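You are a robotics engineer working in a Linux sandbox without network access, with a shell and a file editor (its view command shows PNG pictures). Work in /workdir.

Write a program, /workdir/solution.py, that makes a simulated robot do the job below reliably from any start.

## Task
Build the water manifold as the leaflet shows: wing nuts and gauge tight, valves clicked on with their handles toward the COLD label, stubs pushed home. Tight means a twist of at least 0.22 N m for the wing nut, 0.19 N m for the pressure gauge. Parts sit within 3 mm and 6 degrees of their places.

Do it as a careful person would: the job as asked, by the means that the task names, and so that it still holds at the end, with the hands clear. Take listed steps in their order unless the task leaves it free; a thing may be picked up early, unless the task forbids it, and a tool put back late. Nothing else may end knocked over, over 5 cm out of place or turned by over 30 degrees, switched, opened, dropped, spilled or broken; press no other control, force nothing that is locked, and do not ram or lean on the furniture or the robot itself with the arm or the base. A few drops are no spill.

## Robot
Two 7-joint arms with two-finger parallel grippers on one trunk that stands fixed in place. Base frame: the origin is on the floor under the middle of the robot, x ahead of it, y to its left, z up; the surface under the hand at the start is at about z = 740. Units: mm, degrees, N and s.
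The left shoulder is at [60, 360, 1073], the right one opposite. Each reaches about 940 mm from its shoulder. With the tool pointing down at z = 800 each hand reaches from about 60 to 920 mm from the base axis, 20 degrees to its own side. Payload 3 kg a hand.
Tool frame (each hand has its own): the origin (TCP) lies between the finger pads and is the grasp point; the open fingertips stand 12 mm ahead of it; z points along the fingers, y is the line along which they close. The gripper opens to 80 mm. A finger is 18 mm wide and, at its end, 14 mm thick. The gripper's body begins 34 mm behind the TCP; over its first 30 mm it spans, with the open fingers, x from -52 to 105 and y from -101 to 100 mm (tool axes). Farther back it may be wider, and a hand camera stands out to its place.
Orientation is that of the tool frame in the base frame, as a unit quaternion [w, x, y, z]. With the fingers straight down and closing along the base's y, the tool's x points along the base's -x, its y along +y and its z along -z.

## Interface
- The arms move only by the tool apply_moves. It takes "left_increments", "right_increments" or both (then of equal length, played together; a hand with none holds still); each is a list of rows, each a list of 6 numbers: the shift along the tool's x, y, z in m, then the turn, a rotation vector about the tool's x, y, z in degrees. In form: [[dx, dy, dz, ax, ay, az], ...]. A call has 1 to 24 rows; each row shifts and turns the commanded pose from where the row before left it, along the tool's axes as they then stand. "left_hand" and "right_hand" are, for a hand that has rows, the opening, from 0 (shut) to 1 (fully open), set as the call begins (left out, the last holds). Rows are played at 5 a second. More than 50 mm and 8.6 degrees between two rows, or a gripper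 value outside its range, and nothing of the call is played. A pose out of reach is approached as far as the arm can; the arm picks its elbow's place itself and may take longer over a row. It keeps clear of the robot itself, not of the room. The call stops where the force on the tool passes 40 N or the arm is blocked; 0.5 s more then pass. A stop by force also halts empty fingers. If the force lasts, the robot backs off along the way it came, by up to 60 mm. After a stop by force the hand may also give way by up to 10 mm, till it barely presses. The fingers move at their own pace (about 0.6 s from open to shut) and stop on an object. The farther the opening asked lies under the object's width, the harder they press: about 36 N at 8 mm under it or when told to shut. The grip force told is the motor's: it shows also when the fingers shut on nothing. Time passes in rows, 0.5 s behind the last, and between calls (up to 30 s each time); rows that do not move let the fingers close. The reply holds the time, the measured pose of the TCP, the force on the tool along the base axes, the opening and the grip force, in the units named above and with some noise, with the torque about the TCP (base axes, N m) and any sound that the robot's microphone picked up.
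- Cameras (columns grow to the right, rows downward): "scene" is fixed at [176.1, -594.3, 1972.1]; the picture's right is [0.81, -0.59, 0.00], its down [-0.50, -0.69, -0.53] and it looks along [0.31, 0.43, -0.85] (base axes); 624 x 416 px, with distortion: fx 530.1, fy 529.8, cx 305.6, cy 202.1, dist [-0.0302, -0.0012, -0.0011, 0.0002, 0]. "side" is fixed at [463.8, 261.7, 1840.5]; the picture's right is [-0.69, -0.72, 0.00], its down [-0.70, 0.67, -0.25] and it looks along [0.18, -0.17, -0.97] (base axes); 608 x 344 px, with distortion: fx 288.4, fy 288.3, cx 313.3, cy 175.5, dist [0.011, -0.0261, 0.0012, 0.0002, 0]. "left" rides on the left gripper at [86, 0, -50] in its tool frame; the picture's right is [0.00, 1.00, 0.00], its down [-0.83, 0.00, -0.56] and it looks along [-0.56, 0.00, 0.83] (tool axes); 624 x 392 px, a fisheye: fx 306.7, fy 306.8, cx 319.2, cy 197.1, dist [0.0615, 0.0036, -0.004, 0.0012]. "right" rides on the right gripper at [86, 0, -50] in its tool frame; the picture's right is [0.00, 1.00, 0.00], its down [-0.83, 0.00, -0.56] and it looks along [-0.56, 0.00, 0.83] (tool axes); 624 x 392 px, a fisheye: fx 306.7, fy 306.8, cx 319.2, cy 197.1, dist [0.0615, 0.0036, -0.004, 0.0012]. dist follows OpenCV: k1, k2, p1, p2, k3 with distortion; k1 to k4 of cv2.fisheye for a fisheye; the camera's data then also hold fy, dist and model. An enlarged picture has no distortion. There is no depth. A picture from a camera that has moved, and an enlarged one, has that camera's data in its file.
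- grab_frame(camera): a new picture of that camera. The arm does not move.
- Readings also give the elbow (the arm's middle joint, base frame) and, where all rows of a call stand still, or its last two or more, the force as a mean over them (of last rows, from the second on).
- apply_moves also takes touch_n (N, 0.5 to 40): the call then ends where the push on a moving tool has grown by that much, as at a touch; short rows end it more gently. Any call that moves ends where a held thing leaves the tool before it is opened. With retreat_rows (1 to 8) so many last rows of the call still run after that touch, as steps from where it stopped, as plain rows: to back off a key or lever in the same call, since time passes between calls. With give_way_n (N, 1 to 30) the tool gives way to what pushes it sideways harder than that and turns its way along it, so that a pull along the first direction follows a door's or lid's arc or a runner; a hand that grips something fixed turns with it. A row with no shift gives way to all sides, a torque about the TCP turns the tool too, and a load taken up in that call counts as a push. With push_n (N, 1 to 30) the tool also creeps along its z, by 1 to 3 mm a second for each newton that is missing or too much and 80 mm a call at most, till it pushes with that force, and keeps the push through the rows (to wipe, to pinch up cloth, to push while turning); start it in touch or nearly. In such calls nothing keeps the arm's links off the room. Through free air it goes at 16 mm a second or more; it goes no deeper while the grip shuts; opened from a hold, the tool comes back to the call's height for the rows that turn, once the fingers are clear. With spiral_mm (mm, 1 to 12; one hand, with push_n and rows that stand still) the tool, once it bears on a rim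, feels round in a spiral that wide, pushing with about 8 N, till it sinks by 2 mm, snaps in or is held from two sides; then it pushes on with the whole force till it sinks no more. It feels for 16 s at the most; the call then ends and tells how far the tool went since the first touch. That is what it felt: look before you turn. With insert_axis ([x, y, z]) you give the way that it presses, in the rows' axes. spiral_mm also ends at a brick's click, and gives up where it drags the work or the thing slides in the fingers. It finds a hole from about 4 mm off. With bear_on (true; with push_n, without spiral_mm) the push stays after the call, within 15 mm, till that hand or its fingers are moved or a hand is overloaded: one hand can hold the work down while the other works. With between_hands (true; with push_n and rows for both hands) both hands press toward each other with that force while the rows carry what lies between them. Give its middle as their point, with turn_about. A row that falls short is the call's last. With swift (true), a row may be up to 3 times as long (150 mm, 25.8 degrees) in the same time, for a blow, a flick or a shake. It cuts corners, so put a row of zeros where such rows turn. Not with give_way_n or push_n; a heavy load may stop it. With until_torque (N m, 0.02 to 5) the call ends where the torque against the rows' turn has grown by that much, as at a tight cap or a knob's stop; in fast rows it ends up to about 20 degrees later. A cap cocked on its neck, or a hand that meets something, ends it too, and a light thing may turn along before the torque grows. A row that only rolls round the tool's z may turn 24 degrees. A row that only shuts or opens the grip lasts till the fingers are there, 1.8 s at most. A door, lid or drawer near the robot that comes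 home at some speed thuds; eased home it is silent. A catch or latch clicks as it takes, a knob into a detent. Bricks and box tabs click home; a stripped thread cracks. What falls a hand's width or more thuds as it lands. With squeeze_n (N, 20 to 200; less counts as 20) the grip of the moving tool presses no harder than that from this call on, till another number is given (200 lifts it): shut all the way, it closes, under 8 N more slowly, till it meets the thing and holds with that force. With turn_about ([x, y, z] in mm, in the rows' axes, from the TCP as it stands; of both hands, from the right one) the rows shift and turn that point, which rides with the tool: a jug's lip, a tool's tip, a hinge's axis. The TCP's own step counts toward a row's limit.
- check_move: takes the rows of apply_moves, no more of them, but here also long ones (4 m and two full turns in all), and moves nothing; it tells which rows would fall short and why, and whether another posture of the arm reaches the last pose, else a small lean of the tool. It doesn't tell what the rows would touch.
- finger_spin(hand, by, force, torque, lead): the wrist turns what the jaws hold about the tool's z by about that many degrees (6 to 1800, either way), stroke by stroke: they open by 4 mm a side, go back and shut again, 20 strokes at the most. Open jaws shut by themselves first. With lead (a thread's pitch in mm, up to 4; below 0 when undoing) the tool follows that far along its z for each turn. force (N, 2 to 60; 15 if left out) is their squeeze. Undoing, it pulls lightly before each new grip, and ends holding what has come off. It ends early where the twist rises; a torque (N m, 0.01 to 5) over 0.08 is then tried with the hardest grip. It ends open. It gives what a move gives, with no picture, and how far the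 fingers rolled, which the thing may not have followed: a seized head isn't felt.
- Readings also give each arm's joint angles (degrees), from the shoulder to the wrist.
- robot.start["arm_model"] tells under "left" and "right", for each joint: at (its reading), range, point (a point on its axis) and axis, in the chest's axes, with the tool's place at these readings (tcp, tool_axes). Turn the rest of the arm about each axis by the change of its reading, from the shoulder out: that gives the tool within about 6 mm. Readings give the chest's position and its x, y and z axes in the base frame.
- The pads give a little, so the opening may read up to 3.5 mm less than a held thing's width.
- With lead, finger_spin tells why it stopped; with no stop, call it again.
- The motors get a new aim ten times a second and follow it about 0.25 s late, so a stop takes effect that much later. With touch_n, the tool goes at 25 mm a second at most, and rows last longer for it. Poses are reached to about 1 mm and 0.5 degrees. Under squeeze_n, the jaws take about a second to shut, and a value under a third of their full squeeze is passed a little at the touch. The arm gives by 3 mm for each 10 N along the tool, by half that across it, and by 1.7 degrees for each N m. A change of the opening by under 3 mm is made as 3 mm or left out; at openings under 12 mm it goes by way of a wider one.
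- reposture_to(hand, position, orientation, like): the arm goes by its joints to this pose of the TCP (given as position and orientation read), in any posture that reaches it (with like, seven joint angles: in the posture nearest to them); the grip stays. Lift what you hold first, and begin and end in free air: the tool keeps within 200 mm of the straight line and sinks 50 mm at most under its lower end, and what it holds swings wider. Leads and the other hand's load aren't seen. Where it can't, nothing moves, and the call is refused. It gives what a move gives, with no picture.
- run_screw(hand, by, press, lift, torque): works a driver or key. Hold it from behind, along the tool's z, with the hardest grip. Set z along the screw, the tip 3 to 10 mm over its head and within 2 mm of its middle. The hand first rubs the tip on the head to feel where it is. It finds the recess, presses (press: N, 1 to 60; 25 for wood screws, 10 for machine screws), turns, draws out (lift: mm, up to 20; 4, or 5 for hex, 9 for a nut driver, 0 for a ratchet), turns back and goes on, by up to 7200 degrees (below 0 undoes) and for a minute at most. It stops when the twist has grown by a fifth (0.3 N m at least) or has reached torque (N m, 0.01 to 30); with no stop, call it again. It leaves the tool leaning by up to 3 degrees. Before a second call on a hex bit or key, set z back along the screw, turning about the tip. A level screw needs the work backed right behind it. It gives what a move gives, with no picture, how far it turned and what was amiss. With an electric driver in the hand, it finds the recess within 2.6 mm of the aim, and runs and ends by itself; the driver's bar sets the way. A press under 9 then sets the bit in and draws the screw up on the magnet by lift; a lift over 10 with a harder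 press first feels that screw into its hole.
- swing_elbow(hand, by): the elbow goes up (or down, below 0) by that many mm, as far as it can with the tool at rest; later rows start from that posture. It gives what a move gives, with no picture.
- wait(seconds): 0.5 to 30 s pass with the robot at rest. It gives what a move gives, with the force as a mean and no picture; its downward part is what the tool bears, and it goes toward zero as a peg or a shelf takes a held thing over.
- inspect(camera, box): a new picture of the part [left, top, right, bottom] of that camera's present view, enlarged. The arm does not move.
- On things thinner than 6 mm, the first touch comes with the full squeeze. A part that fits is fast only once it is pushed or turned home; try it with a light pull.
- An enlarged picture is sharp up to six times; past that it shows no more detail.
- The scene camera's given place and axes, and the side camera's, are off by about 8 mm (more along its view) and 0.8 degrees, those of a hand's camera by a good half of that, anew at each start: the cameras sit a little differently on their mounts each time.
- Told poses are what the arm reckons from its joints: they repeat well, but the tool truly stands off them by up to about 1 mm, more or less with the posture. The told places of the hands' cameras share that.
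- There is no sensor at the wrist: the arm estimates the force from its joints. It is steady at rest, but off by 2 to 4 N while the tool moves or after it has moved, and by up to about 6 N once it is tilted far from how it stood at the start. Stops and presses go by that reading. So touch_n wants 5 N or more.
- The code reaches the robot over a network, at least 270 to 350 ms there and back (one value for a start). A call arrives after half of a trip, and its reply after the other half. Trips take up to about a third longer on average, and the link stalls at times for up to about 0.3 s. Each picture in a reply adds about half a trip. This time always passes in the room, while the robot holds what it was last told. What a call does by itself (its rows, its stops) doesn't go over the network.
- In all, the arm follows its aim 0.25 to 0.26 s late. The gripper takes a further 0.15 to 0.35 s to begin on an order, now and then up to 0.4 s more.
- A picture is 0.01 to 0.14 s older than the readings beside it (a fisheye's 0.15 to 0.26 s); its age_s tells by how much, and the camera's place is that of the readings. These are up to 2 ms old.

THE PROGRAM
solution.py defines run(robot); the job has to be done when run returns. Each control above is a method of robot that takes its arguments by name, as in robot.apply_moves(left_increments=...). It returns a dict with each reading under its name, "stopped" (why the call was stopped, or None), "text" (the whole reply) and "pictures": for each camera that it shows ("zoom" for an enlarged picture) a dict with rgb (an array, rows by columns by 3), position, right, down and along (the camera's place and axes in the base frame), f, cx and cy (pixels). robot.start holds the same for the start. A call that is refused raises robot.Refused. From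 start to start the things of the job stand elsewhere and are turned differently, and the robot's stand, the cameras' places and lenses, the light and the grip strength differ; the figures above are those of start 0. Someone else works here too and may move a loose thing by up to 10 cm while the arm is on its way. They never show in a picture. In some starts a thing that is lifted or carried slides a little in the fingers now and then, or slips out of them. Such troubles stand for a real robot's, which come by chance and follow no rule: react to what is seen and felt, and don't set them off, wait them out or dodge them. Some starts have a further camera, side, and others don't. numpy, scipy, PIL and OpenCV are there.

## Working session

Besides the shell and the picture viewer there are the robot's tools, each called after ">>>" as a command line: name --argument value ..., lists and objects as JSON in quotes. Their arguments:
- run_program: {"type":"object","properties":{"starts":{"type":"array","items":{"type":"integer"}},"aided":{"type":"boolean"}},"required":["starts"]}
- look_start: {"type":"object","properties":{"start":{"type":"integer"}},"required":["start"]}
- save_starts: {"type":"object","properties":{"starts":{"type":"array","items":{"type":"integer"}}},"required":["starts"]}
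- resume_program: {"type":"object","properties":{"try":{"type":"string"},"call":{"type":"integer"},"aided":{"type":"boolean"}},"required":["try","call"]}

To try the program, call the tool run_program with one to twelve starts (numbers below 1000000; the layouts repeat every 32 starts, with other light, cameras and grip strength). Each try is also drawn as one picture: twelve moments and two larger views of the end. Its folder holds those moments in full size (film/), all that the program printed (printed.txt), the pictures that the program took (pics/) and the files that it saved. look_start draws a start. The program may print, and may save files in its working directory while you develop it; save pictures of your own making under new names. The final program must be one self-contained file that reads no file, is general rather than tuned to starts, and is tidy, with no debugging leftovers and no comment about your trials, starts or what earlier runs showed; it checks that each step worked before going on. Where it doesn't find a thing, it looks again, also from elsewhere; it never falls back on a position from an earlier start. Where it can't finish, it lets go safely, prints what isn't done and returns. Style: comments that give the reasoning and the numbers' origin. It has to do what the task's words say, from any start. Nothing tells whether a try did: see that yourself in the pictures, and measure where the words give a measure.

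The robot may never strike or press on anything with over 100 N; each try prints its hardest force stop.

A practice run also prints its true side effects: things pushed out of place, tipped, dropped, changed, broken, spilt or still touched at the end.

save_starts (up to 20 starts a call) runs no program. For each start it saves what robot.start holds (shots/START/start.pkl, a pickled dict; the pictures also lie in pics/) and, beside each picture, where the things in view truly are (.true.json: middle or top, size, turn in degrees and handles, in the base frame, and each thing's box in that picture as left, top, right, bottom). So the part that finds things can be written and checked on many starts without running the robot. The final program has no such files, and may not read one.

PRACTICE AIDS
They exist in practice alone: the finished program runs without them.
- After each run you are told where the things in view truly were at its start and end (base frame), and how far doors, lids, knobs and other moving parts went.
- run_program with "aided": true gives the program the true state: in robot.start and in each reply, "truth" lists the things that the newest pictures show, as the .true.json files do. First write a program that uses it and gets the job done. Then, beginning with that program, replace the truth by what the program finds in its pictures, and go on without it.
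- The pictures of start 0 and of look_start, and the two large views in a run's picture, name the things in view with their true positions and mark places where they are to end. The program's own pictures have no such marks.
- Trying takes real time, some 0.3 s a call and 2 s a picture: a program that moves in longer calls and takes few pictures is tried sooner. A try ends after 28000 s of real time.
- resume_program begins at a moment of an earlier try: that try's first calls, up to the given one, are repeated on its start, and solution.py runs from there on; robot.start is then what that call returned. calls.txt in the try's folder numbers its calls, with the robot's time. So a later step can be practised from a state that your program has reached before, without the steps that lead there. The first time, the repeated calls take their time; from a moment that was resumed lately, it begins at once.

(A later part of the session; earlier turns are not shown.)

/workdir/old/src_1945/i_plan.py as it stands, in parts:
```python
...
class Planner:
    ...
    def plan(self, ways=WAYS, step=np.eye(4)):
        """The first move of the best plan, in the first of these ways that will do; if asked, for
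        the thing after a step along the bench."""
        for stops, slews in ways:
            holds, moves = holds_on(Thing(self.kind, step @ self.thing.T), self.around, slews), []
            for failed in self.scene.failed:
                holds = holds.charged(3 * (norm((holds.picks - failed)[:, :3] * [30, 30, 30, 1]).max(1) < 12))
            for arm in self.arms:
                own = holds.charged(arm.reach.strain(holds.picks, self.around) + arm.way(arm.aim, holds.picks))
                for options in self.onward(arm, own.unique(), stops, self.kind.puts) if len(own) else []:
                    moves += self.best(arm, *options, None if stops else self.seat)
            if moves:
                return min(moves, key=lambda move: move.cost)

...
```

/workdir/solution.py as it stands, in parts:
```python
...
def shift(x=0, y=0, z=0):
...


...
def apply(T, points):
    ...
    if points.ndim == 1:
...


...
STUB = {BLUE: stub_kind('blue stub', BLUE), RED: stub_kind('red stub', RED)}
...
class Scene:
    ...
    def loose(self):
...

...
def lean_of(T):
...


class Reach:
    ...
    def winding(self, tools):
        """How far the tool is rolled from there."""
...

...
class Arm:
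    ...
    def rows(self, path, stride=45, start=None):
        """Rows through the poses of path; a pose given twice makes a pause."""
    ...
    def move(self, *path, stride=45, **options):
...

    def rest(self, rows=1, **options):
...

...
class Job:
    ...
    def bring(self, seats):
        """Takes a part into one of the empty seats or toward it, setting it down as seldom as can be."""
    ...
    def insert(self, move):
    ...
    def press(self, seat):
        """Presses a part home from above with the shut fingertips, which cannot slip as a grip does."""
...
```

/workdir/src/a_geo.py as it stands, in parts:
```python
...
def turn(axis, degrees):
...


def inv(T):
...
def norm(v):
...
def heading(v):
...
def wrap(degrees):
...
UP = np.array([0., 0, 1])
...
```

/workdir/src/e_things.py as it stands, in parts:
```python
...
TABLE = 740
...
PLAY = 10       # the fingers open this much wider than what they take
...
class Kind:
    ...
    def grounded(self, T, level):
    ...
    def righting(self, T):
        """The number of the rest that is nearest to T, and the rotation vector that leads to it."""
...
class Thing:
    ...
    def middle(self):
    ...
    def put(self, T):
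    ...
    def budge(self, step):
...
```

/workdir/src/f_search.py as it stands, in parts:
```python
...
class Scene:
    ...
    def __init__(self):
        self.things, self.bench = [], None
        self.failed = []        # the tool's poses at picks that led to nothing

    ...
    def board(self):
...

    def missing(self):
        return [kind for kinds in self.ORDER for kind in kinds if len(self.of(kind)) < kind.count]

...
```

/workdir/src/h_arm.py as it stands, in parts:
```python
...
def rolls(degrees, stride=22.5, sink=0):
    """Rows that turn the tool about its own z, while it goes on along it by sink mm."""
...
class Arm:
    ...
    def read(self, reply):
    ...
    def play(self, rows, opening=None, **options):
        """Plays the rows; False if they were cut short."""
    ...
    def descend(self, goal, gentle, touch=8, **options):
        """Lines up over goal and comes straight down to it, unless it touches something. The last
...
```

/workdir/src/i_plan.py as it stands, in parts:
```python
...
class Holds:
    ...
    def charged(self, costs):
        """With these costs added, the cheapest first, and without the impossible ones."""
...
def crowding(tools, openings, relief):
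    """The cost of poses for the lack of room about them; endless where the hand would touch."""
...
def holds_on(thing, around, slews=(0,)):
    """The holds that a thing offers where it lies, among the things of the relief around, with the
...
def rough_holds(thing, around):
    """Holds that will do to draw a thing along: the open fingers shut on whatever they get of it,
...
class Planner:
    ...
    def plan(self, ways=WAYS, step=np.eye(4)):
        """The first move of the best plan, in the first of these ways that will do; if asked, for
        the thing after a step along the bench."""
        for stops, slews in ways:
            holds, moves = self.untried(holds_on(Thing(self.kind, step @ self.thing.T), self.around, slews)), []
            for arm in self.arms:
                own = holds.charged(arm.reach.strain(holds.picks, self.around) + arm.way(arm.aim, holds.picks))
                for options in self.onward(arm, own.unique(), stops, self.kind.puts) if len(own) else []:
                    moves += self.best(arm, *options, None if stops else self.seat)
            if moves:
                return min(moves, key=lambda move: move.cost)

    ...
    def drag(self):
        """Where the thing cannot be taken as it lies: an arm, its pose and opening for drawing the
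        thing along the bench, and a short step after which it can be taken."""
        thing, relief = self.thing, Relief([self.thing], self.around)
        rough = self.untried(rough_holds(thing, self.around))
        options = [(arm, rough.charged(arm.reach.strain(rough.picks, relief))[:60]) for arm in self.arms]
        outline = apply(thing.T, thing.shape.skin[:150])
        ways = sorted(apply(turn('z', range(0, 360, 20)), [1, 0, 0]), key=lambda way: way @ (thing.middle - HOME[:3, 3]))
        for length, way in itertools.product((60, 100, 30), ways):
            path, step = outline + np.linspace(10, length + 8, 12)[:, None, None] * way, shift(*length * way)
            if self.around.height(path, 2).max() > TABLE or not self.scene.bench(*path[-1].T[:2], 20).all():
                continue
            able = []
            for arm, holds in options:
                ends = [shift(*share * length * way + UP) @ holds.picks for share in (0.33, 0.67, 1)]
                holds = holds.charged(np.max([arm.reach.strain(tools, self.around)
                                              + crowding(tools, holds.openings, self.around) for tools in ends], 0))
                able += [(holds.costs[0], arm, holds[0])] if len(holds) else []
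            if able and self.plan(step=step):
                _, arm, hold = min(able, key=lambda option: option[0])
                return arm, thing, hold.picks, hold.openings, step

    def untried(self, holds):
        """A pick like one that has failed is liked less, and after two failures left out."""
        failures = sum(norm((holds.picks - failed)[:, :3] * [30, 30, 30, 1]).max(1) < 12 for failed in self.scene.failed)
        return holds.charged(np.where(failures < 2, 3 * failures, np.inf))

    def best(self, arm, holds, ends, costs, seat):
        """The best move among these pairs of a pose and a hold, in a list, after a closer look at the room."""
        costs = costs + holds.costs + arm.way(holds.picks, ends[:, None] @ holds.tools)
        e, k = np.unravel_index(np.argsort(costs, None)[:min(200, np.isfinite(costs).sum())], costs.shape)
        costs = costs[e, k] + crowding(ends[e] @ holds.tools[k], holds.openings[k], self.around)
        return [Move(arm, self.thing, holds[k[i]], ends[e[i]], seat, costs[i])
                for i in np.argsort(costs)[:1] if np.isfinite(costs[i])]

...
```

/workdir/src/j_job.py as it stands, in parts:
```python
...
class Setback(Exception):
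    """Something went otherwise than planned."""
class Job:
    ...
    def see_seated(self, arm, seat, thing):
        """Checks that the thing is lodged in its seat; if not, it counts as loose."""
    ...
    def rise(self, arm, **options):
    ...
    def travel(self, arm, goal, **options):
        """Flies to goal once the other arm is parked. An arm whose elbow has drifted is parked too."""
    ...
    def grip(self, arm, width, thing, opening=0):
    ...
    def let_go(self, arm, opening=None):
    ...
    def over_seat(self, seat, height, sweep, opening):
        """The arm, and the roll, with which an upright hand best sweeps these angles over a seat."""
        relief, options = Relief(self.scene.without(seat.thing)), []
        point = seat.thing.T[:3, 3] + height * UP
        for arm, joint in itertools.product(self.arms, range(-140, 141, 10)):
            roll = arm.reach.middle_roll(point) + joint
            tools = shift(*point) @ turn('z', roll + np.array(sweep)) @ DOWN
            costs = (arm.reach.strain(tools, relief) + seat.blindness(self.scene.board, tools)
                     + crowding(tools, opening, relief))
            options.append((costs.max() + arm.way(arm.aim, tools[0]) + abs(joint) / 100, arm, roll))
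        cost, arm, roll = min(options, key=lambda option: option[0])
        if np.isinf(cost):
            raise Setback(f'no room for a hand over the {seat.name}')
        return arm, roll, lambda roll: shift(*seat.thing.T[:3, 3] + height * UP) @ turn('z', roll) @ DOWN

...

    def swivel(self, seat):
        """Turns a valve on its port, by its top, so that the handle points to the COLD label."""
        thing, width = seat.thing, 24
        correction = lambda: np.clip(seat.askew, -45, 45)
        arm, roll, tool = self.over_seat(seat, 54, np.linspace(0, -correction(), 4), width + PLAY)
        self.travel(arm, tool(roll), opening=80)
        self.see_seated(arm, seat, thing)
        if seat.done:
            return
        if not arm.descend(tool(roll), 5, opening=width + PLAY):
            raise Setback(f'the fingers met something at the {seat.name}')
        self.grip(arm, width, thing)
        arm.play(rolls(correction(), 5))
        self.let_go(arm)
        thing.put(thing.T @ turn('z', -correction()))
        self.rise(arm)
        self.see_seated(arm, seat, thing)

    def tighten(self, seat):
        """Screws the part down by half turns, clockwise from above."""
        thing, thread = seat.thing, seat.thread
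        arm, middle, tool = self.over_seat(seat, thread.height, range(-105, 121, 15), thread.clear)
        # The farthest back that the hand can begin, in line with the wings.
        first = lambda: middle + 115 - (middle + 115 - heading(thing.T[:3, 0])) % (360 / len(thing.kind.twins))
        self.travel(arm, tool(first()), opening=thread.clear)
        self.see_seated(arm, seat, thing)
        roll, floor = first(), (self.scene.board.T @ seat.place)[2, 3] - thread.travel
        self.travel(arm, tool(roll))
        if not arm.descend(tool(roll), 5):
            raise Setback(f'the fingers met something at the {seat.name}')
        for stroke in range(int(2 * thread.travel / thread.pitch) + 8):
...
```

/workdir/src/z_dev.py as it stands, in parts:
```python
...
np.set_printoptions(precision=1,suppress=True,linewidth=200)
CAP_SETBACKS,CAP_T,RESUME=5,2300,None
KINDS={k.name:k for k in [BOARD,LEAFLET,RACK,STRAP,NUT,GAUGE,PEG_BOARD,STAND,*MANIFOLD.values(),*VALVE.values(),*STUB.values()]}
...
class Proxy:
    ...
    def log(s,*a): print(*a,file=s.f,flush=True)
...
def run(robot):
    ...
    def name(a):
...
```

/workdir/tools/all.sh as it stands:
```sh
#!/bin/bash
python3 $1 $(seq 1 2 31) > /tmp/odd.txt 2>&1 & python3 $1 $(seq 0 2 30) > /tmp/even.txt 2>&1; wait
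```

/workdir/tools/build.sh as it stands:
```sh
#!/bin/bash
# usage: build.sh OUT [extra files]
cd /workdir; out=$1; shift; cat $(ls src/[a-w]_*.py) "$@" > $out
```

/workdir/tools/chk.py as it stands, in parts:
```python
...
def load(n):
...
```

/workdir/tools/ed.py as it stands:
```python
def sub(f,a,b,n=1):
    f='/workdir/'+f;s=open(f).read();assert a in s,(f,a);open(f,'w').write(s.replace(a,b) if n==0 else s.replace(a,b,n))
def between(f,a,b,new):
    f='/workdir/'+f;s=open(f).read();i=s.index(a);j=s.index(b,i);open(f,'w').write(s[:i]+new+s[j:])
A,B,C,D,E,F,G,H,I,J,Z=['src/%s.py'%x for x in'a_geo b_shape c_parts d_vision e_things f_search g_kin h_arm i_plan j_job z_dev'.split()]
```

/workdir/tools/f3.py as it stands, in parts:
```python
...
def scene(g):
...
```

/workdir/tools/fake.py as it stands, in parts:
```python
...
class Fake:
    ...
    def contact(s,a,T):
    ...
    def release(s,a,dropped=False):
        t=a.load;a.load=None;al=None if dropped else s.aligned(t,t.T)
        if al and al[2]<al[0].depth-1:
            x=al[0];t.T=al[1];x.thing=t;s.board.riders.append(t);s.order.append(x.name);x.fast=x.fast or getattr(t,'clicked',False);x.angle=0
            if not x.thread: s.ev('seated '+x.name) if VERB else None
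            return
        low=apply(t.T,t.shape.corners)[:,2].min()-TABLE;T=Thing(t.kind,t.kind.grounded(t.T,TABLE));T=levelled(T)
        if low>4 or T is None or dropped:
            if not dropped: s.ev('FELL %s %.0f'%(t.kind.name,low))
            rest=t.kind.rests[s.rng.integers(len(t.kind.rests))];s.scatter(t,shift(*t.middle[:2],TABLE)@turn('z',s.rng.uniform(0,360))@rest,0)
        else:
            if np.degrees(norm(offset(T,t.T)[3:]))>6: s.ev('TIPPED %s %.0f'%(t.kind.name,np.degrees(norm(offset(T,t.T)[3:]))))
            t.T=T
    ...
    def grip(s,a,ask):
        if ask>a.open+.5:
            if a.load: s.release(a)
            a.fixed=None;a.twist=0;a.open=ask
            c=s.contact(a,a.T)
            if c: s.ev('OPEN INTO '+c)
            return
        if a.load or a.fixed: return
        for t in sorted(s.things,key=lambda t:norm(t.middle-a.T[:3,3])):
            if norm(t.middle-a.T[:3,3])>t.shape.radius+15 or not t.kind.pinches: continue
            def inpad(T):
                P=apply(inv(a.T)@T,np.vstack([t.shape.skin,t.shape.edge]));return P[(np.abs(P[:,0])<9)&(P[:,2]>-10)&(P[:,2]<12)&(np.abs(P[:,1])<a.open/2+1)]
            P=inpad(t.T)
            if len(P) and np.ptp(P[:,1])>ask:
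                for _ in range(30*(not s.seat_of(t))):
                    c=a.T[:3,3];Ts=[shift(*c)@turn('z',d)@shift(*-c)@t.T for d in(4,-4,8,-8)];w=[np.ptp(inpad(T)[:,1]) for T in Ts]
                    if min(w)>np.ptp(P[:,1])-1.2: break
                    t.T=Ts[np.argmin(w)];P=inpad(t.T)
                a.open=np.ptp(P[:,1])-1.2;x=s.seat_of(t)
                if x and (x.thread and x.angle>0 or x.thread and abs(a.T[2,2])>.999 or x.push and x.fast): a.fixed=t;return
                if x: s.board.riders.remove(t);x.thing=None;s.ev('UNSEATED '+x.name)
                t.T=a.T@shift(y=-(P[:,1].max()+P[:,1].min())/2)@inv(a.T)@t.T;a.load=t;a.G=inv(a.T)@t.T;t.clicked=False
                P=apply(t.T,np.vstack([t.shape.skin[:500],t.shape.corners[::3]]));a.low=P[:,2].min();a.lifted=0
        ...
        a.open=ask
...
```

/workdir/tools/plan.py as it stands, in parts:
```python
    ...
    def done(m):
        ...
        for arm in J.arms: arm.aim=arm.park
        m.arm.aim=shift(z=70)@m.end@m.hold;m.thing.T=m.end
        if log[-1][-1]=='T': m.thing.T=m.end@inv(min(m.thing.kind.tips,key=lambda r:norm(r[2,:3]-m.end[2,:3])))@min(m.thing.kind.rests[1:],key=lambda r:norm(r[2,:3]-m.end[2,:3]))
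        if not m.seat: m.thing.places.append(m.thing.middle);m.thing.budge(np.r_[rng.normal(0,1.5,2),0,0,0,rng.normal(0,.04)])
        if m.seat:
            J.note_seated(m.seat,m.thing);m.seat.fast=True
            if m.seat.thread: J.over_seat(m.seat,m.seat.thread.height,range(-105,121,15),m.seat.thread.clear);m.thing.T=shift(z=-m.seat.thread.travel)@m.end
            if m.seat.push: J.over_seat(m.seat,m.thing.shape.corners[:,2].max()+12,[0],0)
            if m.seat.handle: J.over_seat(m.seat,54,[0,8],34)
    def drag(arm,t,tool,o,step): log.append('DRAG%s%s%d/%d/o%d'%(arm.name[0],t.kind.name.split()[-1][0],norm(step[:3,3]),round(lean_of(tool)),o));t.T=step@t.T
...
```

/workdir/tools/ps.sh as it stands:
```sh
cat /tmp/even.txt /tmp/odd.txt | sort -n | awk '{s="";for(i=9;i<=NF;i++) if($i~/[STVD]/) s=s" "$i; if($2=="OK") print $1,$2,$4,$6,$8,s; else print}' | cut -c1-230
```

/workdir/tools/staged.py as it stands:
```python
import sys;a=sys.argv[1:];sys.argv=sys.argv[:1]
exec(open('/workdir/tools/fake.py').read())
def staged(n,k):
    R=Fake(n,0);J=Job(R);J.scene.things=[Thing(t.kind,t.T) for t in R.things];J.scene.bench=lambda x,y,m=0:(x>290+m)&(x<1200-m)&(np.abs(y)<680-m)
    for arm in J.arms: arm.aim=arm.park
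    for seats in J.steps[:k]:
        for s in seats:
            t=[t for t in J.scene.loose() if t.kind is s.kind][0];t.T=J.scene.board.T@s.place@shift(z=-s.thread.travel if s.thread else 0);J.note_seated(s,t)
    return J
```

```bash
cd /workdir && cat > /tmp/e.py <<'E'
exec(open('/workdir/tools/ed.py').read())
between(I,"    def untried(self","    def best(self","")
sub(I,"            holds, moves = self.untried(holds_on(Thing(self.kind, step @ self.thing.T), self.around, slews)), []\n",
"            holds, moves = holds_on(Thing(self.kind, step @ self.thing.T), self.around, slews), []\n            holds = holds.charged(self.scene.distrust(holds.picks))\n")
sub(I,"        rough = self.untried(rough_holds(thing, self.around))\n","        rough = rough_holds(thing, self.around)\n        rough = rough.charged(self.scene.distrust(rough.picks))\n")
sub(F,'''    def missing(self):''','''    def distrust(self, tools):
        """The cost of tool poses like one that has failed; after two failures it is endless."""
        failures = sum(norm((tools - failed)[:, :3] * [30, 30, 30, 1]).max(1) < 12 for failed in self.failed)
        return np.where(failures < 2, 3 * failures, np.inf)

    def missing(self):''')
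sub(F,"# the tool's poses at picks that led to nothing","# the tool's poses at grips that led to nothing")
sub(J,"                     + crowding(tools, opening, relief))\n            options","                     + crowding(tools, opening, relief) + self.scene.distrust(tools))\n            options")
between(J,"    def swivel(self","    def tighten",'''    def swivel(self, seat):
        """Turns a valve on its port, by its top, so that the handle points to the COLD label. The
        fingers may turn it as they shut, or slip on it, so it is looked at while they hold it."""
        thing, width = seat.thing, 24
        most = min(abs(seat.askew) + 12, 45)
        arm, roll, tool = self.over_seat(seat, 54, np.linspace(-most, most, 7), width + PLAY)
        self.travel(arm, tool(roll), opening=80)
        self.see_seated(arm, seat, thing)
        if seat.done:
            return
        self.scene.failed.append(tool(roll))
        if not arm.descend(tool(roll), 5, opening=width + PLAY):
            raise Setback(f'the fingers met something at the {seat.name}')
        self.grip(arm, width, thing)
        turned = 0
        for _ in range(4):
            self.see_seated(arm, seat, thing)
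            step = np.clip(seat.askew, -most - turned, most - turned)
            if abs(step) < 1.2:
                break
            arm.play(rolls(step, 5))
            thing.put(thing.T @ turn('z', -step))
            turned += step
        self.let_go(arm)
        self.rise(arm)
        self.see_seated(arm, seat, thing)
        if seat.done or abs(turned) == most:
            self.scene.failed.pop()

''')
sub('tools/plan.py',"        if log[-1][-1]=='T': m.thing.T=m.end@inv(min(m.thing.kind.tips,key=lambda r:norm(r[2,:3]-m.end[2,:3])))@min(m.thing.kind.rests[1:],key=lambda r:norm(r[2,:3]-m.end[2,:3]))\n",
"        if not m.seat:\n            t=m.thing;sp=t.kind.righting(t.T)[1];t.budge(np.r_[np.cross(sp,UP)*(t.middle[2]-TABLE),sp]);t.put(t.kind.grounded(t.T,TABLE))\n")
sub('tools/plan.py',"J.over_seat(m.seat,54,[0,8],34)","J.over_seat(m.seat,54,np.linspace(-20,20,7),34)")
E
python3 /tmp/e.py; time tools/all.sh tools/plan.py; tools/ps.sh
```

```text
0 FAIL no room for a hand over the cold valve 3 moves 23 cpu 18 worst 2.9 lm0/0 lm15/15 rs20/20 rs0/0 rn10/10* ln45/45 rn10/10* rn45/45 lg5/5 rv37/55* rv0/0 lv2/2* lv52/40* lv0/0 lv13/13* rv52/40* rv0/0 lv12/12* lv52/40* rv5/5 lv1
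1 FAIL no room for a hand over the cold valve 3 moves 23 cpu 16 worst 3.3 rm10/10 rm1/0 rs5/5 rs25/25* rs0/0 rn5/5* rn45/45 rn10/10* rn45/45 lg0/0 lv47/45* rv0/0 lv12/12* lv52/40* rv0/0 lv23/23* lv52/50* lv0/0 lv52/40* lv0/0 lv18/
2 FAIL no room for a hand over the cold valve 3 moves 25 cpu 21 worst 3.3 lm0/0 lm10/10 ls0/0 rs10/10 rn5/5* ln45/45 rn5/5*V rn45/45 lg26/30*T lg51/15 lv17/17* lv52/40* lv10/10 lv3/3* lv52/40* lv0/0 rv12/12* rv42/50* rv5/5 lv17/17
3 FAIL no room for a hand over the cold valve 3 moves 15 cpu 9 worst 2.4 lm0/0 lm10/10 rs15/15 rs5/5 rn45/45 rn10/10* rn45/45 lg0/0 rv34/40* lv0/0 lv52/40* lv5/5 rv8/8* rv42/50* rv15/15
4 OK 27 18 2.5  rn0/0*V
5 FAIL no room for a hand over the cold valve 3 moves 22 cpu 17 worst 2.6 rm5/5 lm5/5 ls20/20 rs15/15 rn20/20* rn50/40 rn10/10* rn45/45 lg0/0 lv42/50* rv0/0 lv42/50* lv0/0 lv12/12* lv47/45* rv10/10 rv3/3* rv52/40* rv0/0 lv12/12* l
6 OK 28 20 3.0  rn0/0*V rn5/5*V lv7/10*T lv28/13*T
7 FAIL no room for a hand over the cold valve 3 moves 23 cpu 19 worst 2.7 lm0/0 lm5/5 rs10/10 rs20/20* rs0/0 rn45/45 rn5/5* rn45/45 lg0/0 lv47/45* lv0/0 lv2/2* lv52/40* lv0/0 lv23/23* lv42/50* lv5/5 lv17/17* lv47/45* rv10/10 lv36/
8 FAIL no room for a hand over the cold valve 3 moves 20 cpu 10 worst 1.6 lm0/0 lm10/10 rs15/15 rs0/0 rn45/45 DRAGrn59/30/o70 rn20/20* ln45/45 lg0/0 lv42/50* lv0/0 rv40/35* rv0/0 lv36/40* lv0/0 lv52/40* lv0/0 rv9/3*S lv52/40* lv5/
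9 FAIL no room for a hand over the cold valve 3 moves 22 cpu 17 worst 2.9 lm1/0 rm30/30 rs5/5 rs0/0*S rs10/10 rn45/45 rn45/45 lg0/0 lv5/15*T lv47/45* lv10/10 lv52/50* lv0/0 lv17/17* lv42/50* lv0/0 lv18/18* lv47/45* rv0/0 lv8/8* lv
10 FAIL no room for a hand over the cold valve 3 moves 25 cpu 18 worst 2.8 lm15/15 lm1/0 rs5/5 DRAGls60/45/o70 ls25/25 rn50/40 rn20/20*V ln50/40 lg35/25*T rg41/25 rv52/40* rv0/0 lv7/7* lv52/40* rv0/0 lv2/2* lv47/45* lv0/0 lv13/13*
11 FAIL no room for a hand over the cold valve 3 moves 22 cpu 16 worst 2.6 rm0/0 rm10/10 rs0/0 rs15/15 rn10/10* ln45/45 rn0/0* rn45/45 lg15/15 rv52/40* lv0/0 lv47/45* lv0/0 lv17/17* rv42/50* lv0/0 lv32/44* rv42/50* lv0/0 lv8/8* lv
12 FAIL no room for a hand over the cold valve 3 moves 19 cpu 13 worst 2.2 lm30/30 lm5/5 rs15/15 rs0/0 rn50/40 rn45/45 rg0/0 lv52/40* lv0/0 rv42/50* rv0/0 lv52/40* lv0/0 lv12/12* lv52/40* rv5/5 lv3/3* lv52/40* lv15/15
13 OK 25 11 1.1 
14 FAIL no room for a hand over the cold valve 3 moves 16 cpu 14 worst 2.7 lm10/10 lm15/15 ls0/0 rs15/15* rs5/5 rn45/45 rn45/45 lg10/10 lv52/40* lv0/0 lv3/3* lv52/40* lv0/0 lv13/13* lv47/45* lv5/5
15 OK 26 16 3.3 
16 OK 25 15 2.0 
17 OK 27 16 2.4  rn10/10*V
18 OK 31 22 3.1  rs5/5*S rs20/20*S rn15/15*V
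19 FAIL no room for a hand over the cold valve 3 moves 20 cpu 12 worst 2.0 rm30/30 rm15/15 ls5/5 rs20/20* rs0/0 rn45/45 rn20/20* rn15/15* rn45/45 rg10/10 rv42/50* rv0/0 lv52/40* rv5/5 lv2/2* lv52/40* rv5/5 lv5/8*T lv52/40* lv15/15
20 FAIL no room for a hand over the cold valve 3 moves 24 cpu 17 worst 2.6 lm1/0 lm15/15 rs5/5 rs0/0 rn10/10* ln45/45 rn15/15*SV rn45/45 rg40/50*T rg36/30 lv42/50* rv10/10 rv15/2*T rv47/45* rv0/0 lv18/18* rv52/40* rv0/0 lv3/3* lv5
21 OK 27 15 1.9  lv6/7*T
22 FAIL no room for a hand over the cold valve 3 moves 22 cpu 20 worst 3.0 lm0/0 lm15/15 ls10/10 rs0/0 rn50/40 rn45/45 rg10/10 lv13/13* lv47/45* lv0/0 lv17/17* lv52/40* rv5/5 lv12/12* lv47/45* lv0/0 lv8/8* lv42/50* lv0/0 lv3/3* lv
23 FAIL no room for a hand over the cold valve 3 moves 20 cpu 13 worst 2.5 rm0/0 lm35/35* lm10/10 rs10/10 rs10/10 rn10/10*V rn45/45 rn0/0* rn45/45 lg5/5 lv47/45* lv0/0 rv52/40* rv0/0 lv2/2* lv47/45* lv0/0 lv7/3* lv52/40* lv0/0
24 OK 26 19 3.4  rn20/20*V lv20/23*T
25 FAIL no room for a hand over the cold valve 3 moves 23 cpu 14 worst 2.1 lm10/10 lm30/30* lm0/0 rs10/10 rs20/20*S rs5/5 rn5/5* ln45/45 rn5/5* rn45/45 lg10/10 rv52/40* rv0/0 lv52/40* lv0/0 lv52/40* lv0/0 lv21/7* lv52/40* lv5/5 lv
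26 OK 26 14 1.8 
27 OK 27 18 2.6  rs10/10*S
28 FAIL no room for a hand over the cold valve 3 moves 21 cpu 13 worst 2.1 lm1/0 rm15/15 ls5/5 rs5/5 rn50/40 rn20/20*V ln45/45 lg0/0 lv47/45* rv5/5 lv47/45* rv0/0 lv13/3* lv47/45* lv10/10 lv2/2* lv47/45* lv5/5 lv8/8* lv47/45* lv15
29 FAIL no room for a hand over the cold valve 3 moves 18 cpu 15 worst 2.6 rm15/15 rm5/5 rs15/15 rs20/20 rn45/45 rn25/25*V rn45/45 rg0/0 lv52/40* lv0/0 lv42/50* lv0/0 lv12/12* lv42/50* rv5/5 rv4/4* lv52/40* rv15/15
30 OK 27 17 2.7  rn0/0*V rv18/15*T
31 FAIL no room for a hand over the cold valve 3 moves 19 cpu 15 worst 2.6 lm1/0 lm15/15 ls0/0 rs5/5 rn5/5* ln45/45 rn5/5* rn45/45 rg10/10 rv37/35* lv0/0 lv47/45* lv0/0 lv12/12* lv47/45* lv5/5 lv12/12* lv52/40* lv10/10
real	4m30.543s
user	8m14.541s
sys	0m2.844s
```

```bash
cd /workdir && cat > /tmp/e.py <<'E'
exec(open('/workdir/tools/ed.py').read())
sub(J,'''        most = min(abs(seat.askew) + 12, 45)
        arm, roll, tool = self.over_seat(seat, 54, np.linspace(-most, most, 7), width + PLAY)
''','''        # Beside the gauge the fingers have room for little more than 20 degrees.
        least, most = np.sort(np.sign(seat.askew) * np.array([-4, 18]))
        arm, roll, tool = self.over_seat(seat, 54, -np.linspace(least, most, 4), width + PLAY)
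''')
sub(J,"np.clip(seat.askew, -most - turned, most - turned)","np.clip(seat.askew, least - turned, most - turned)")
sub(J,'''        self.scene.failed.append(tool(roll))
        if not arm.descend(tool(roll), 5, opening=width + PLAY):''','''        before = abs(seat.askew)
        self.scene.failed.append(tool(roll))
        if not arm.descend(tool(roll), 5, opening=width + PLAY):''')
sub(J,"        if seat.done or abs(turned) == most:\n","        if seat.done or abs(seat.askew) < before - 5:\n")
sub('tools/plan.py',"J.over_seat(m.seat,54,np.linspace(-20,20,7),34)","[J.over_seat(m.seat,54,sg*np.linspace(-4,18,4),34) for sg in (1,-1)]")
E
python3 /tmp/e.py; cat > /tmp/f.py <<'E'
exec(open('/workdir/tools/staged.py').read())
for n in range(32):
    J=staged(n,5);seat=J.steps[4][2];out=[]
    for sg in (1,-1):
        J.scene.failed=[];o=[]
        for k in range(5):
            try:
                arm,roll,tool=J.over_seat(seat,54,sg*np.linspace(-4,18,4),34);J.scene.failed.append(tool(roll));o.append('%s%d'%(arm.name[0],wrap(heading(tool(roll)[:3,0])-heading(-J.scene.board.T[:3,1]))))
            except Setback: o.append('-');break
        out.append(' '.join(o))
    print(n,out)
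E
python3 /tmp/f.py
```

```text
0 ['l-56 r47 l-56 r57 -', 'r67 l-46 l-56 r67 -']
1 ['r46 l-56 r56 l-56 -', 'r56 l-46 r56 l-56 -']
2 ['l-57 r43 l-57 r53 -', 'l-47 r63 l-57 r63 -']
3 ['l43 l-56 l43 l-56 -', 'l-46 l63 l-46 l63 -']
4 ['l-60 r49 l-60 r59 -', 'l-50 r59 l-60 r59 -']
5 ['r45 l-54 r55 l-54 -', 'r55 l-44 r55 l-54 -']
6 ['l-56 r50 l-56 r60 -', 'r60 l-46 r60 l-56 -']
7 ['l43 l-56 l43 l-56 -', 'l-46 l63 l-46 l63 -']
8 ['r-60 l44 r-60 l54 -', 'l64 r-50 l64 r-60 -']
9 ['l-59 l50 l-59 l50 -', 'l-49 l60 l-49 l60 -']
10 ['l-62 r48 l-62 r58 -', 'r58 l-42 r58 l-52 -']
11 ['l47 r-62 l47 r-62 -', 'l57 l-52 l57 l-52 -']
12 ['l-55 r50 l-55 r60 -', 'r60 l-45 r60 l-55 -']
13 ['l50 l-59 l50 l-59 -', 'l60 l-49 l60 l-49 -']
14 ['l42 l-57 l42 l-57 -', 'l62 l-47 l62 l-47 -']
15 ['l-57 r48 l-57 r58 -', 'r58 l-47 r58 l-57 -']
16 ['l-62 r49 l-62 r59 -', 'r59 l-42 r59 l-52 -']
17 ['r-60 l49 r-60 l59 -', 'l59 r-50 l59 r-60 -']
18 ['l-59 r52 l-59 r52 -', 'r62 l-49 r62 l-59 -']
19 ['l-63 r52 l-63 r52 -', 'r62 l-43 r62 l-53 -']
20 ['r41 r-58 r41 r-58 -', 'r61 r-48 r61 r-48 -']
21 ['r-62 r47 r-62 r47 -', 'r-52 r57 r-52 r57 -']
22 ['l-54 r46 l-54 r56 -', 'l-44 r66 l-54 r66 -']
23 ['l-61 r49 l-61 r59 -', 'l-41 r59 l-41 r59 -']
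24 ['l-58 r42 l-58 r52 -', 'r62 l-48 r62 l-58 -']
25 ['l-62 r43 r53 l-62 -', 'r63 l-52 r63 l-52 -']
26 ['l48 l-61 l48 l-61 -', 'l58 l-51 l58 l-51 -']
27 ['r45 l-59 r55 l-59 -', 'r65 l-49 r65 l-59 -']
28 ['r45 r-54 r45 r-54 -', 'r55 r-44 r55 r-44 -']
29 ['r48 l-56 r58 l-56 -', 'r68 l-46 r68 l-56 -']
30 ['r-62 r47 r-62 r47 -', 'r-52 r57 r-52 r57 -']
31 ['l51 l-58 l51 l-58 -', 'l61 l-48 l61 l-48 -']
```

```bash
cd /workdir && ls runs/032_start72/film; python3 -c "
import cv2;im=cv2.imread('runs/032_start72/film.png');print(im.shape)"; cat start0/pics/000_scene.json | head -c 600; ls start0/pics; cat shots/0/pics/*scene.true.json | head -c 2500
```

```text
00_0s.png
01_42s.png
02_113s.png
03_164s.png
04_238s.png
05_332s.png
06_462s.png
07_638s.png
08_887s.png
09_1040s.png
10_1215s.png
11_1410s.png
(1000, 1280, 3)
{"position": [176.1, -594.3, 1972.1], "right": [0.8097, -0.5868, 0.0], "down": [-0.4972, -0.686, -0.5313], "along": [0.3118, 0.4302, -0.8472], "f": 530.1, "cx": 305.6, "cy": 202.1, "fy": 529.8, "dist": [-0.0302, -0.0012, -0.0011, 0.0002, 0], "model": "radial", "age_s": 0.059}000_left.json
000_left.png
000_right.json
000_right.png
000_scene.json
000_scene.png
000_side.json
000_side.png
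{"time_s": 0.0, "things": [{"name": "manifold backboard", "centre": [674.0, 66.0, 775.0], "size": [340.0, 170.0, 71.0], "yaw": -88.0, "tilt": 0, "foot_top_z": [740.0, 811.0], "box": [250, 129, 346, 190]}, {"name": "cold manifold", "centre": [543.0, 60.0, 761.0], "size": [304.0, 28.0, 42.0], "yaw": -89.0, "tilt": 0, "foot_top_z": [740.0, 782.0], "box": [237, 164, 309, 248]}, {"name": "pipe stub", "centre": [791.0, -182.0, 793.0], "size": [16.0, 16.0, 90.0], "yaw": -60.0, "tilt": 0, "foot_top_z": [748.0, 838.0], "box": [399, 201, 410, 221]}, {"name": "pipe stub", "centre": [837.0, -261.0, 793.0], "size": [16.0, 16.0, 90.0], "yaw": -60.0, "tilt": 0, "foot_top_z": [748.0, 838.0], "box": [432, 213, 445, 233]}, {"name": "pipe stub", "centre": [860.0, -301.0, 793.0], "size": [16.0, 16.0, 90.0], "yaw": -60.0, "tilt": 0, "foot_top_z": [748.0, 838.0], "box": [450, 220, 463, 239]}, {"name": "hot manifold", "centre": [826.0, 18.0, 761.0], "size": [304.0, 28.0, 42.0], "yaw": -90.0, "tilt": 0, "foot_top_z": [740.0, 782.0], "box": [327, 126, 401, 203]}, {"name": "pipe stub", "centre": [814.0, -222.0, 793.0], "size": [16.0, 16.0, 90.0], "yaw": -60.0, "tilt": 0, "foot_top_z": [748.0, 838.0], "box": [415, 207, 427, 227]}, {"name": "pipe stub", "centre": [883.0, -341.0, 793.0], "size": [16.0, 16.0, 90.0], "yaw": -60.0, "tilt": 0, "foot_top_z": [748.0, 838.0], "box": [468, 226, 481, 245]}, {"name": "clamp strap", "centre": [710.0, -346.0, 748.0], "size": [24.0, 122.0, 16.0], "yaw": -15.0, "tilt": 0, "foot_top_z": [740.0, 756.0], "box": [405, 260, 438, 308]}, {"name": "clamp strap", "centre": [621.0, -190.0, 748.0], "size": [24.0, 122.0, 16.0], "yaw": 159.0, "tilt": 0, "foot_top_z": [740.0, 756.0], "box": [350, 256, 366, 281]}, {"name": "shutoff valve", "centre": [516.0, 479.0, 756.0], "size":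 [25.0, 37.0, 56.0], "yaw": 155.0, "tilt": 106, "foot_top_z": [729.0, 783.0], "box": [181, 108, 195, 123]}, {"name": "shutoff valve", "centre": [595.0, 335.0, 760.0], "size": [25.0, 37.0, 56.0], "yaw": -38.0, "tilt": 92, "foot_top_z": [742.0, 779.0], "box": [228, 123, 241, 142]}, {"name": "shutoff valve", "centre": [587.0, 397.0, 761.0], "size": [25.0, 37.0, 56.0], "yaw": -108.0, "tilt": 91, "foot_top_z": [743.0, 778.0], "box": [210, 113, 228, 128]}, {"name": "shutoff valve", "centre": [819.0, 250.0, 751.0], "size": [25.0, 37.0, 56.0], "yaw": -90.0, "tilt": 92, "foot_top_z": [732.0, 769.0], "box": [301, 107, 321, 124]}, {"name": "shutoff valve", "centre": [516.0, 390.0, 751.0], "size": [2
```

View /workdir/runs/032_start72/film.png

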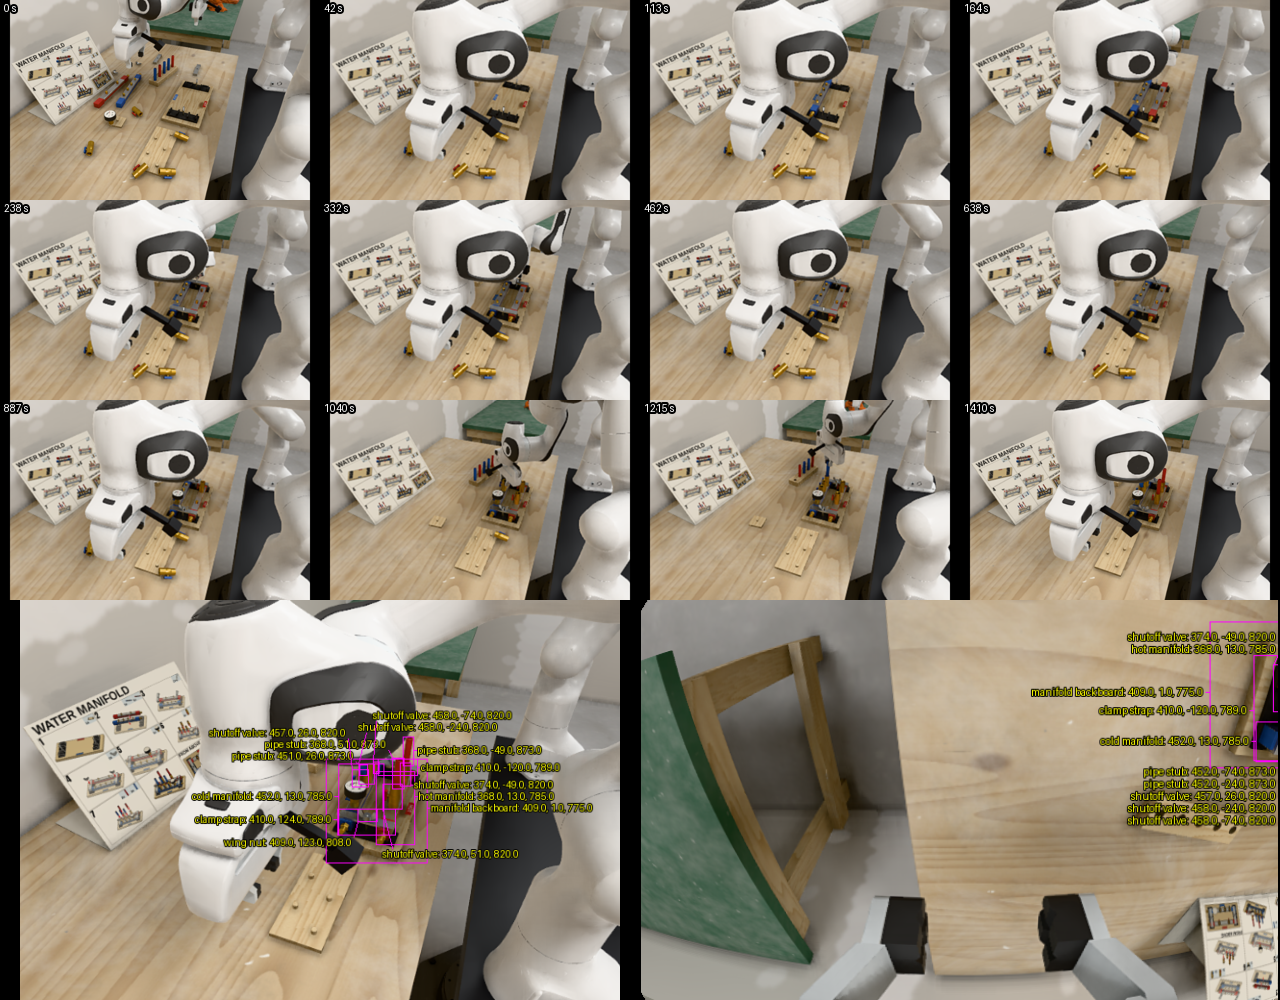

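```bash
cd /workdir && cat > /tmp/pull.py <<'E'
def experiment(J,R):
    push=J.push;n=[0];insert=J.insert;bring=J.bring;flipped=[]
    def pull(arm,what):
        F=[]
        def note(): F.append(round(R.rec[-1][3][arm.name+'_wrist_force'][2],1))
        arm.play(arm.rows([shift(z=1)@arm.aim],1.5)+[[0.]*6]*3);note()
        for d in (3,3,3,-3,-3): arm.play(arm.rows([shift(z=d)@arm.aim],1.5)+[[0.]*6]*3);note()
        R.log('PULL TEST',what,F);print('pull',what,F)
    def tested(arm,most):
        push(arm,most)
        if arm.load and arm.load.kind in STUB.values():
            n[0]+=1;what='flipped' if arm.load in flipped else 'plain'
            if n[0]<=2 and lean_of(arm.aim)<7 and 'turned' not in n and what=='plain':
                n.append('turned');what='turned';c=apply(arm.aim@inv(arm.hold),[0,0,0]);q=arm.reach.winding(arm.aim)
                def to(w,dz=0):
                    d=w-arm.reach.winding(arm.aim);k=int(abs(d)//8)+1
                    arm.move(*[shift(*c)@turn('z',d*i/k)@shift(*-c)@arm.aim for i in range(1,k+1)],touch_n=15)
                def dz(z): arm.move(shift(z=z)@arm.aim,stride=4,touch_n=15)
                arm.rest(2)
                for k in range(2):
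                    J.let_go(arm,34);to(-95);arm.rest(opening=0);arm.rest(2);dz(14);to(95);dz(-14);to(-95) if k else None
                arm.load=thing[0];to(q);push(arm,most)
            pull(arm,what);arm.clicked=False;push(arm,most)
    thing=[None]
    def ins(move):
        thing[0]=move.thing;insert(move)
        if move.thing.kind in STUB.values() and n[0]==3:
            J.push=lambda arm,most:(push(arm,35),print('hard press',arm.T[2,3].round(1)))
            try: J.press(move.seat)
            finally: J.push=tested
    def br(seats):
        if n[0]==3 and not flipped:
            t=[t for t in J.scene.loose() if t.kind is seats[0].kind][0];t.T=t.T@shift(z=90)@turn('y',180);flipped.append(t)
        bring(seats)
    J.push=tested;J.insert=ins;J.bring=br;J.run()
E
sed -i 's/CAP_SETBACKS,CAP_T,RESUME=5,2300/CAP_SETBACKS,CAP_T,RESUME=6,2400/' src/z_dev.py
tools/build.sh solution.py src/z_dev.py /tmp/pull.py; (timeout 500 python3 tools/fake.py 20 > /tmp/o1.txt 2>&1 & timeout 500 python3 tools/fake.py 6 > /tmp/o2.txt 2>&1; wait); cat /tmp/o1.txt /tmp/o2.txt
```

```text
Setback: the right hand was stopped on its way
20 OK t 1284 calls 553 pics 117 real 172 minres 12 lman:0/0 lman:15/15 rstr:4/5 rstr:0/0 rnut:9/10* lnut:45/45 rnut:15/15* rnut:45/44 rgau:40/50* rgau:45/20 lval:41/50* rval:9/10 rval:14/1* rval:0/0 lval:18/18* rval:52/40* rval:0/0 lval:2/2* lval:51/39* lval:0/0 lval:28/3* lval:51/39* lval:14/15 rstu:0/0 rstu:0/0 rstu:0/0 rstu:5/5 rstu:5/5 ['FELL gauge -0', 'OPEN INTO hand-gauge', 'COLLISION hand-gauge [ 578. -356.  782.]', 'OPEN INTO hand-gauge', 'FELL blue valve 0', 'OPEN INTO hand-blue valve']
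Setback: the blue valve met something on its way down
6 OK t 1290 calls 560 pics 118 real 157 minres 17 lman:15/14 rman:15/14 lstr:0/0 rstr:4/5 rnut:0/0* lnut:45/45 rnut:5/4* rnut:45/45 rgau:0/0 rval:51/40* rval:0/0 rval:12/12* rval:47/45* rval:0/0 lval:14/35* lval:18/18* rval:51/40* rval:0/0 lval:27/13* rval:42/50* rval:0/0 lval:2/2* lval:52/40* lval:0/0 rstu:0/0 rstu:0/0 rstu:0/0 rstu:0/0 rstu:0/0 ['touch hand-table', 'TIPPED blue valve 38', 'TIPPED blue valve 22']
```

```bash
cd /workdir && cat > /tmp/e.py <<'E'
exec(open('/workdir/tools/ed.py').read())
sub('tools/fake.py',"        if low>4 or T is None or dropped:\n","""        if low<=4 and not dropped and t.kind.tips:
            sp=t.kind.righting(t.T)[1];t.budge(np.r_[np.cross(sp,UP)*(t.middle[2]-TABLE),sp]);t.put(t.kind.grounded(t.T,TABLE));t.rolled=True
        elif low>4 or T is None or dropped:
""")
sub('tools/fake.py',"            if a.load: s.release(a)\n            a.fixed=None;a.twist=0;a.open=ask\n            c=s.contact(a,a.T)\n","            a.fixed=a.load\n            if a.load: s.release(a)\n            a.twist=0;a.open=ask\n            c=s.contact(a,a.T);a.fixed=None\n")
E
python3 /tmp/e.py
mkdir -p /tmp/snap && rm -rf /tmp/snap/* && (nohup sh -c 'MOVE=1 python3 tools/plan.py $(seq 0 31) > /tmp/move1.txt 2>&1; TROUBLE=1 python3 tools/fake.py 0 1 2 3 4 5 6 7 8 9 10 11 > /tmp/trouble1.txt 2>&1' > /dev/null 2>&1 &); echo ok
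```

```text
ok
```

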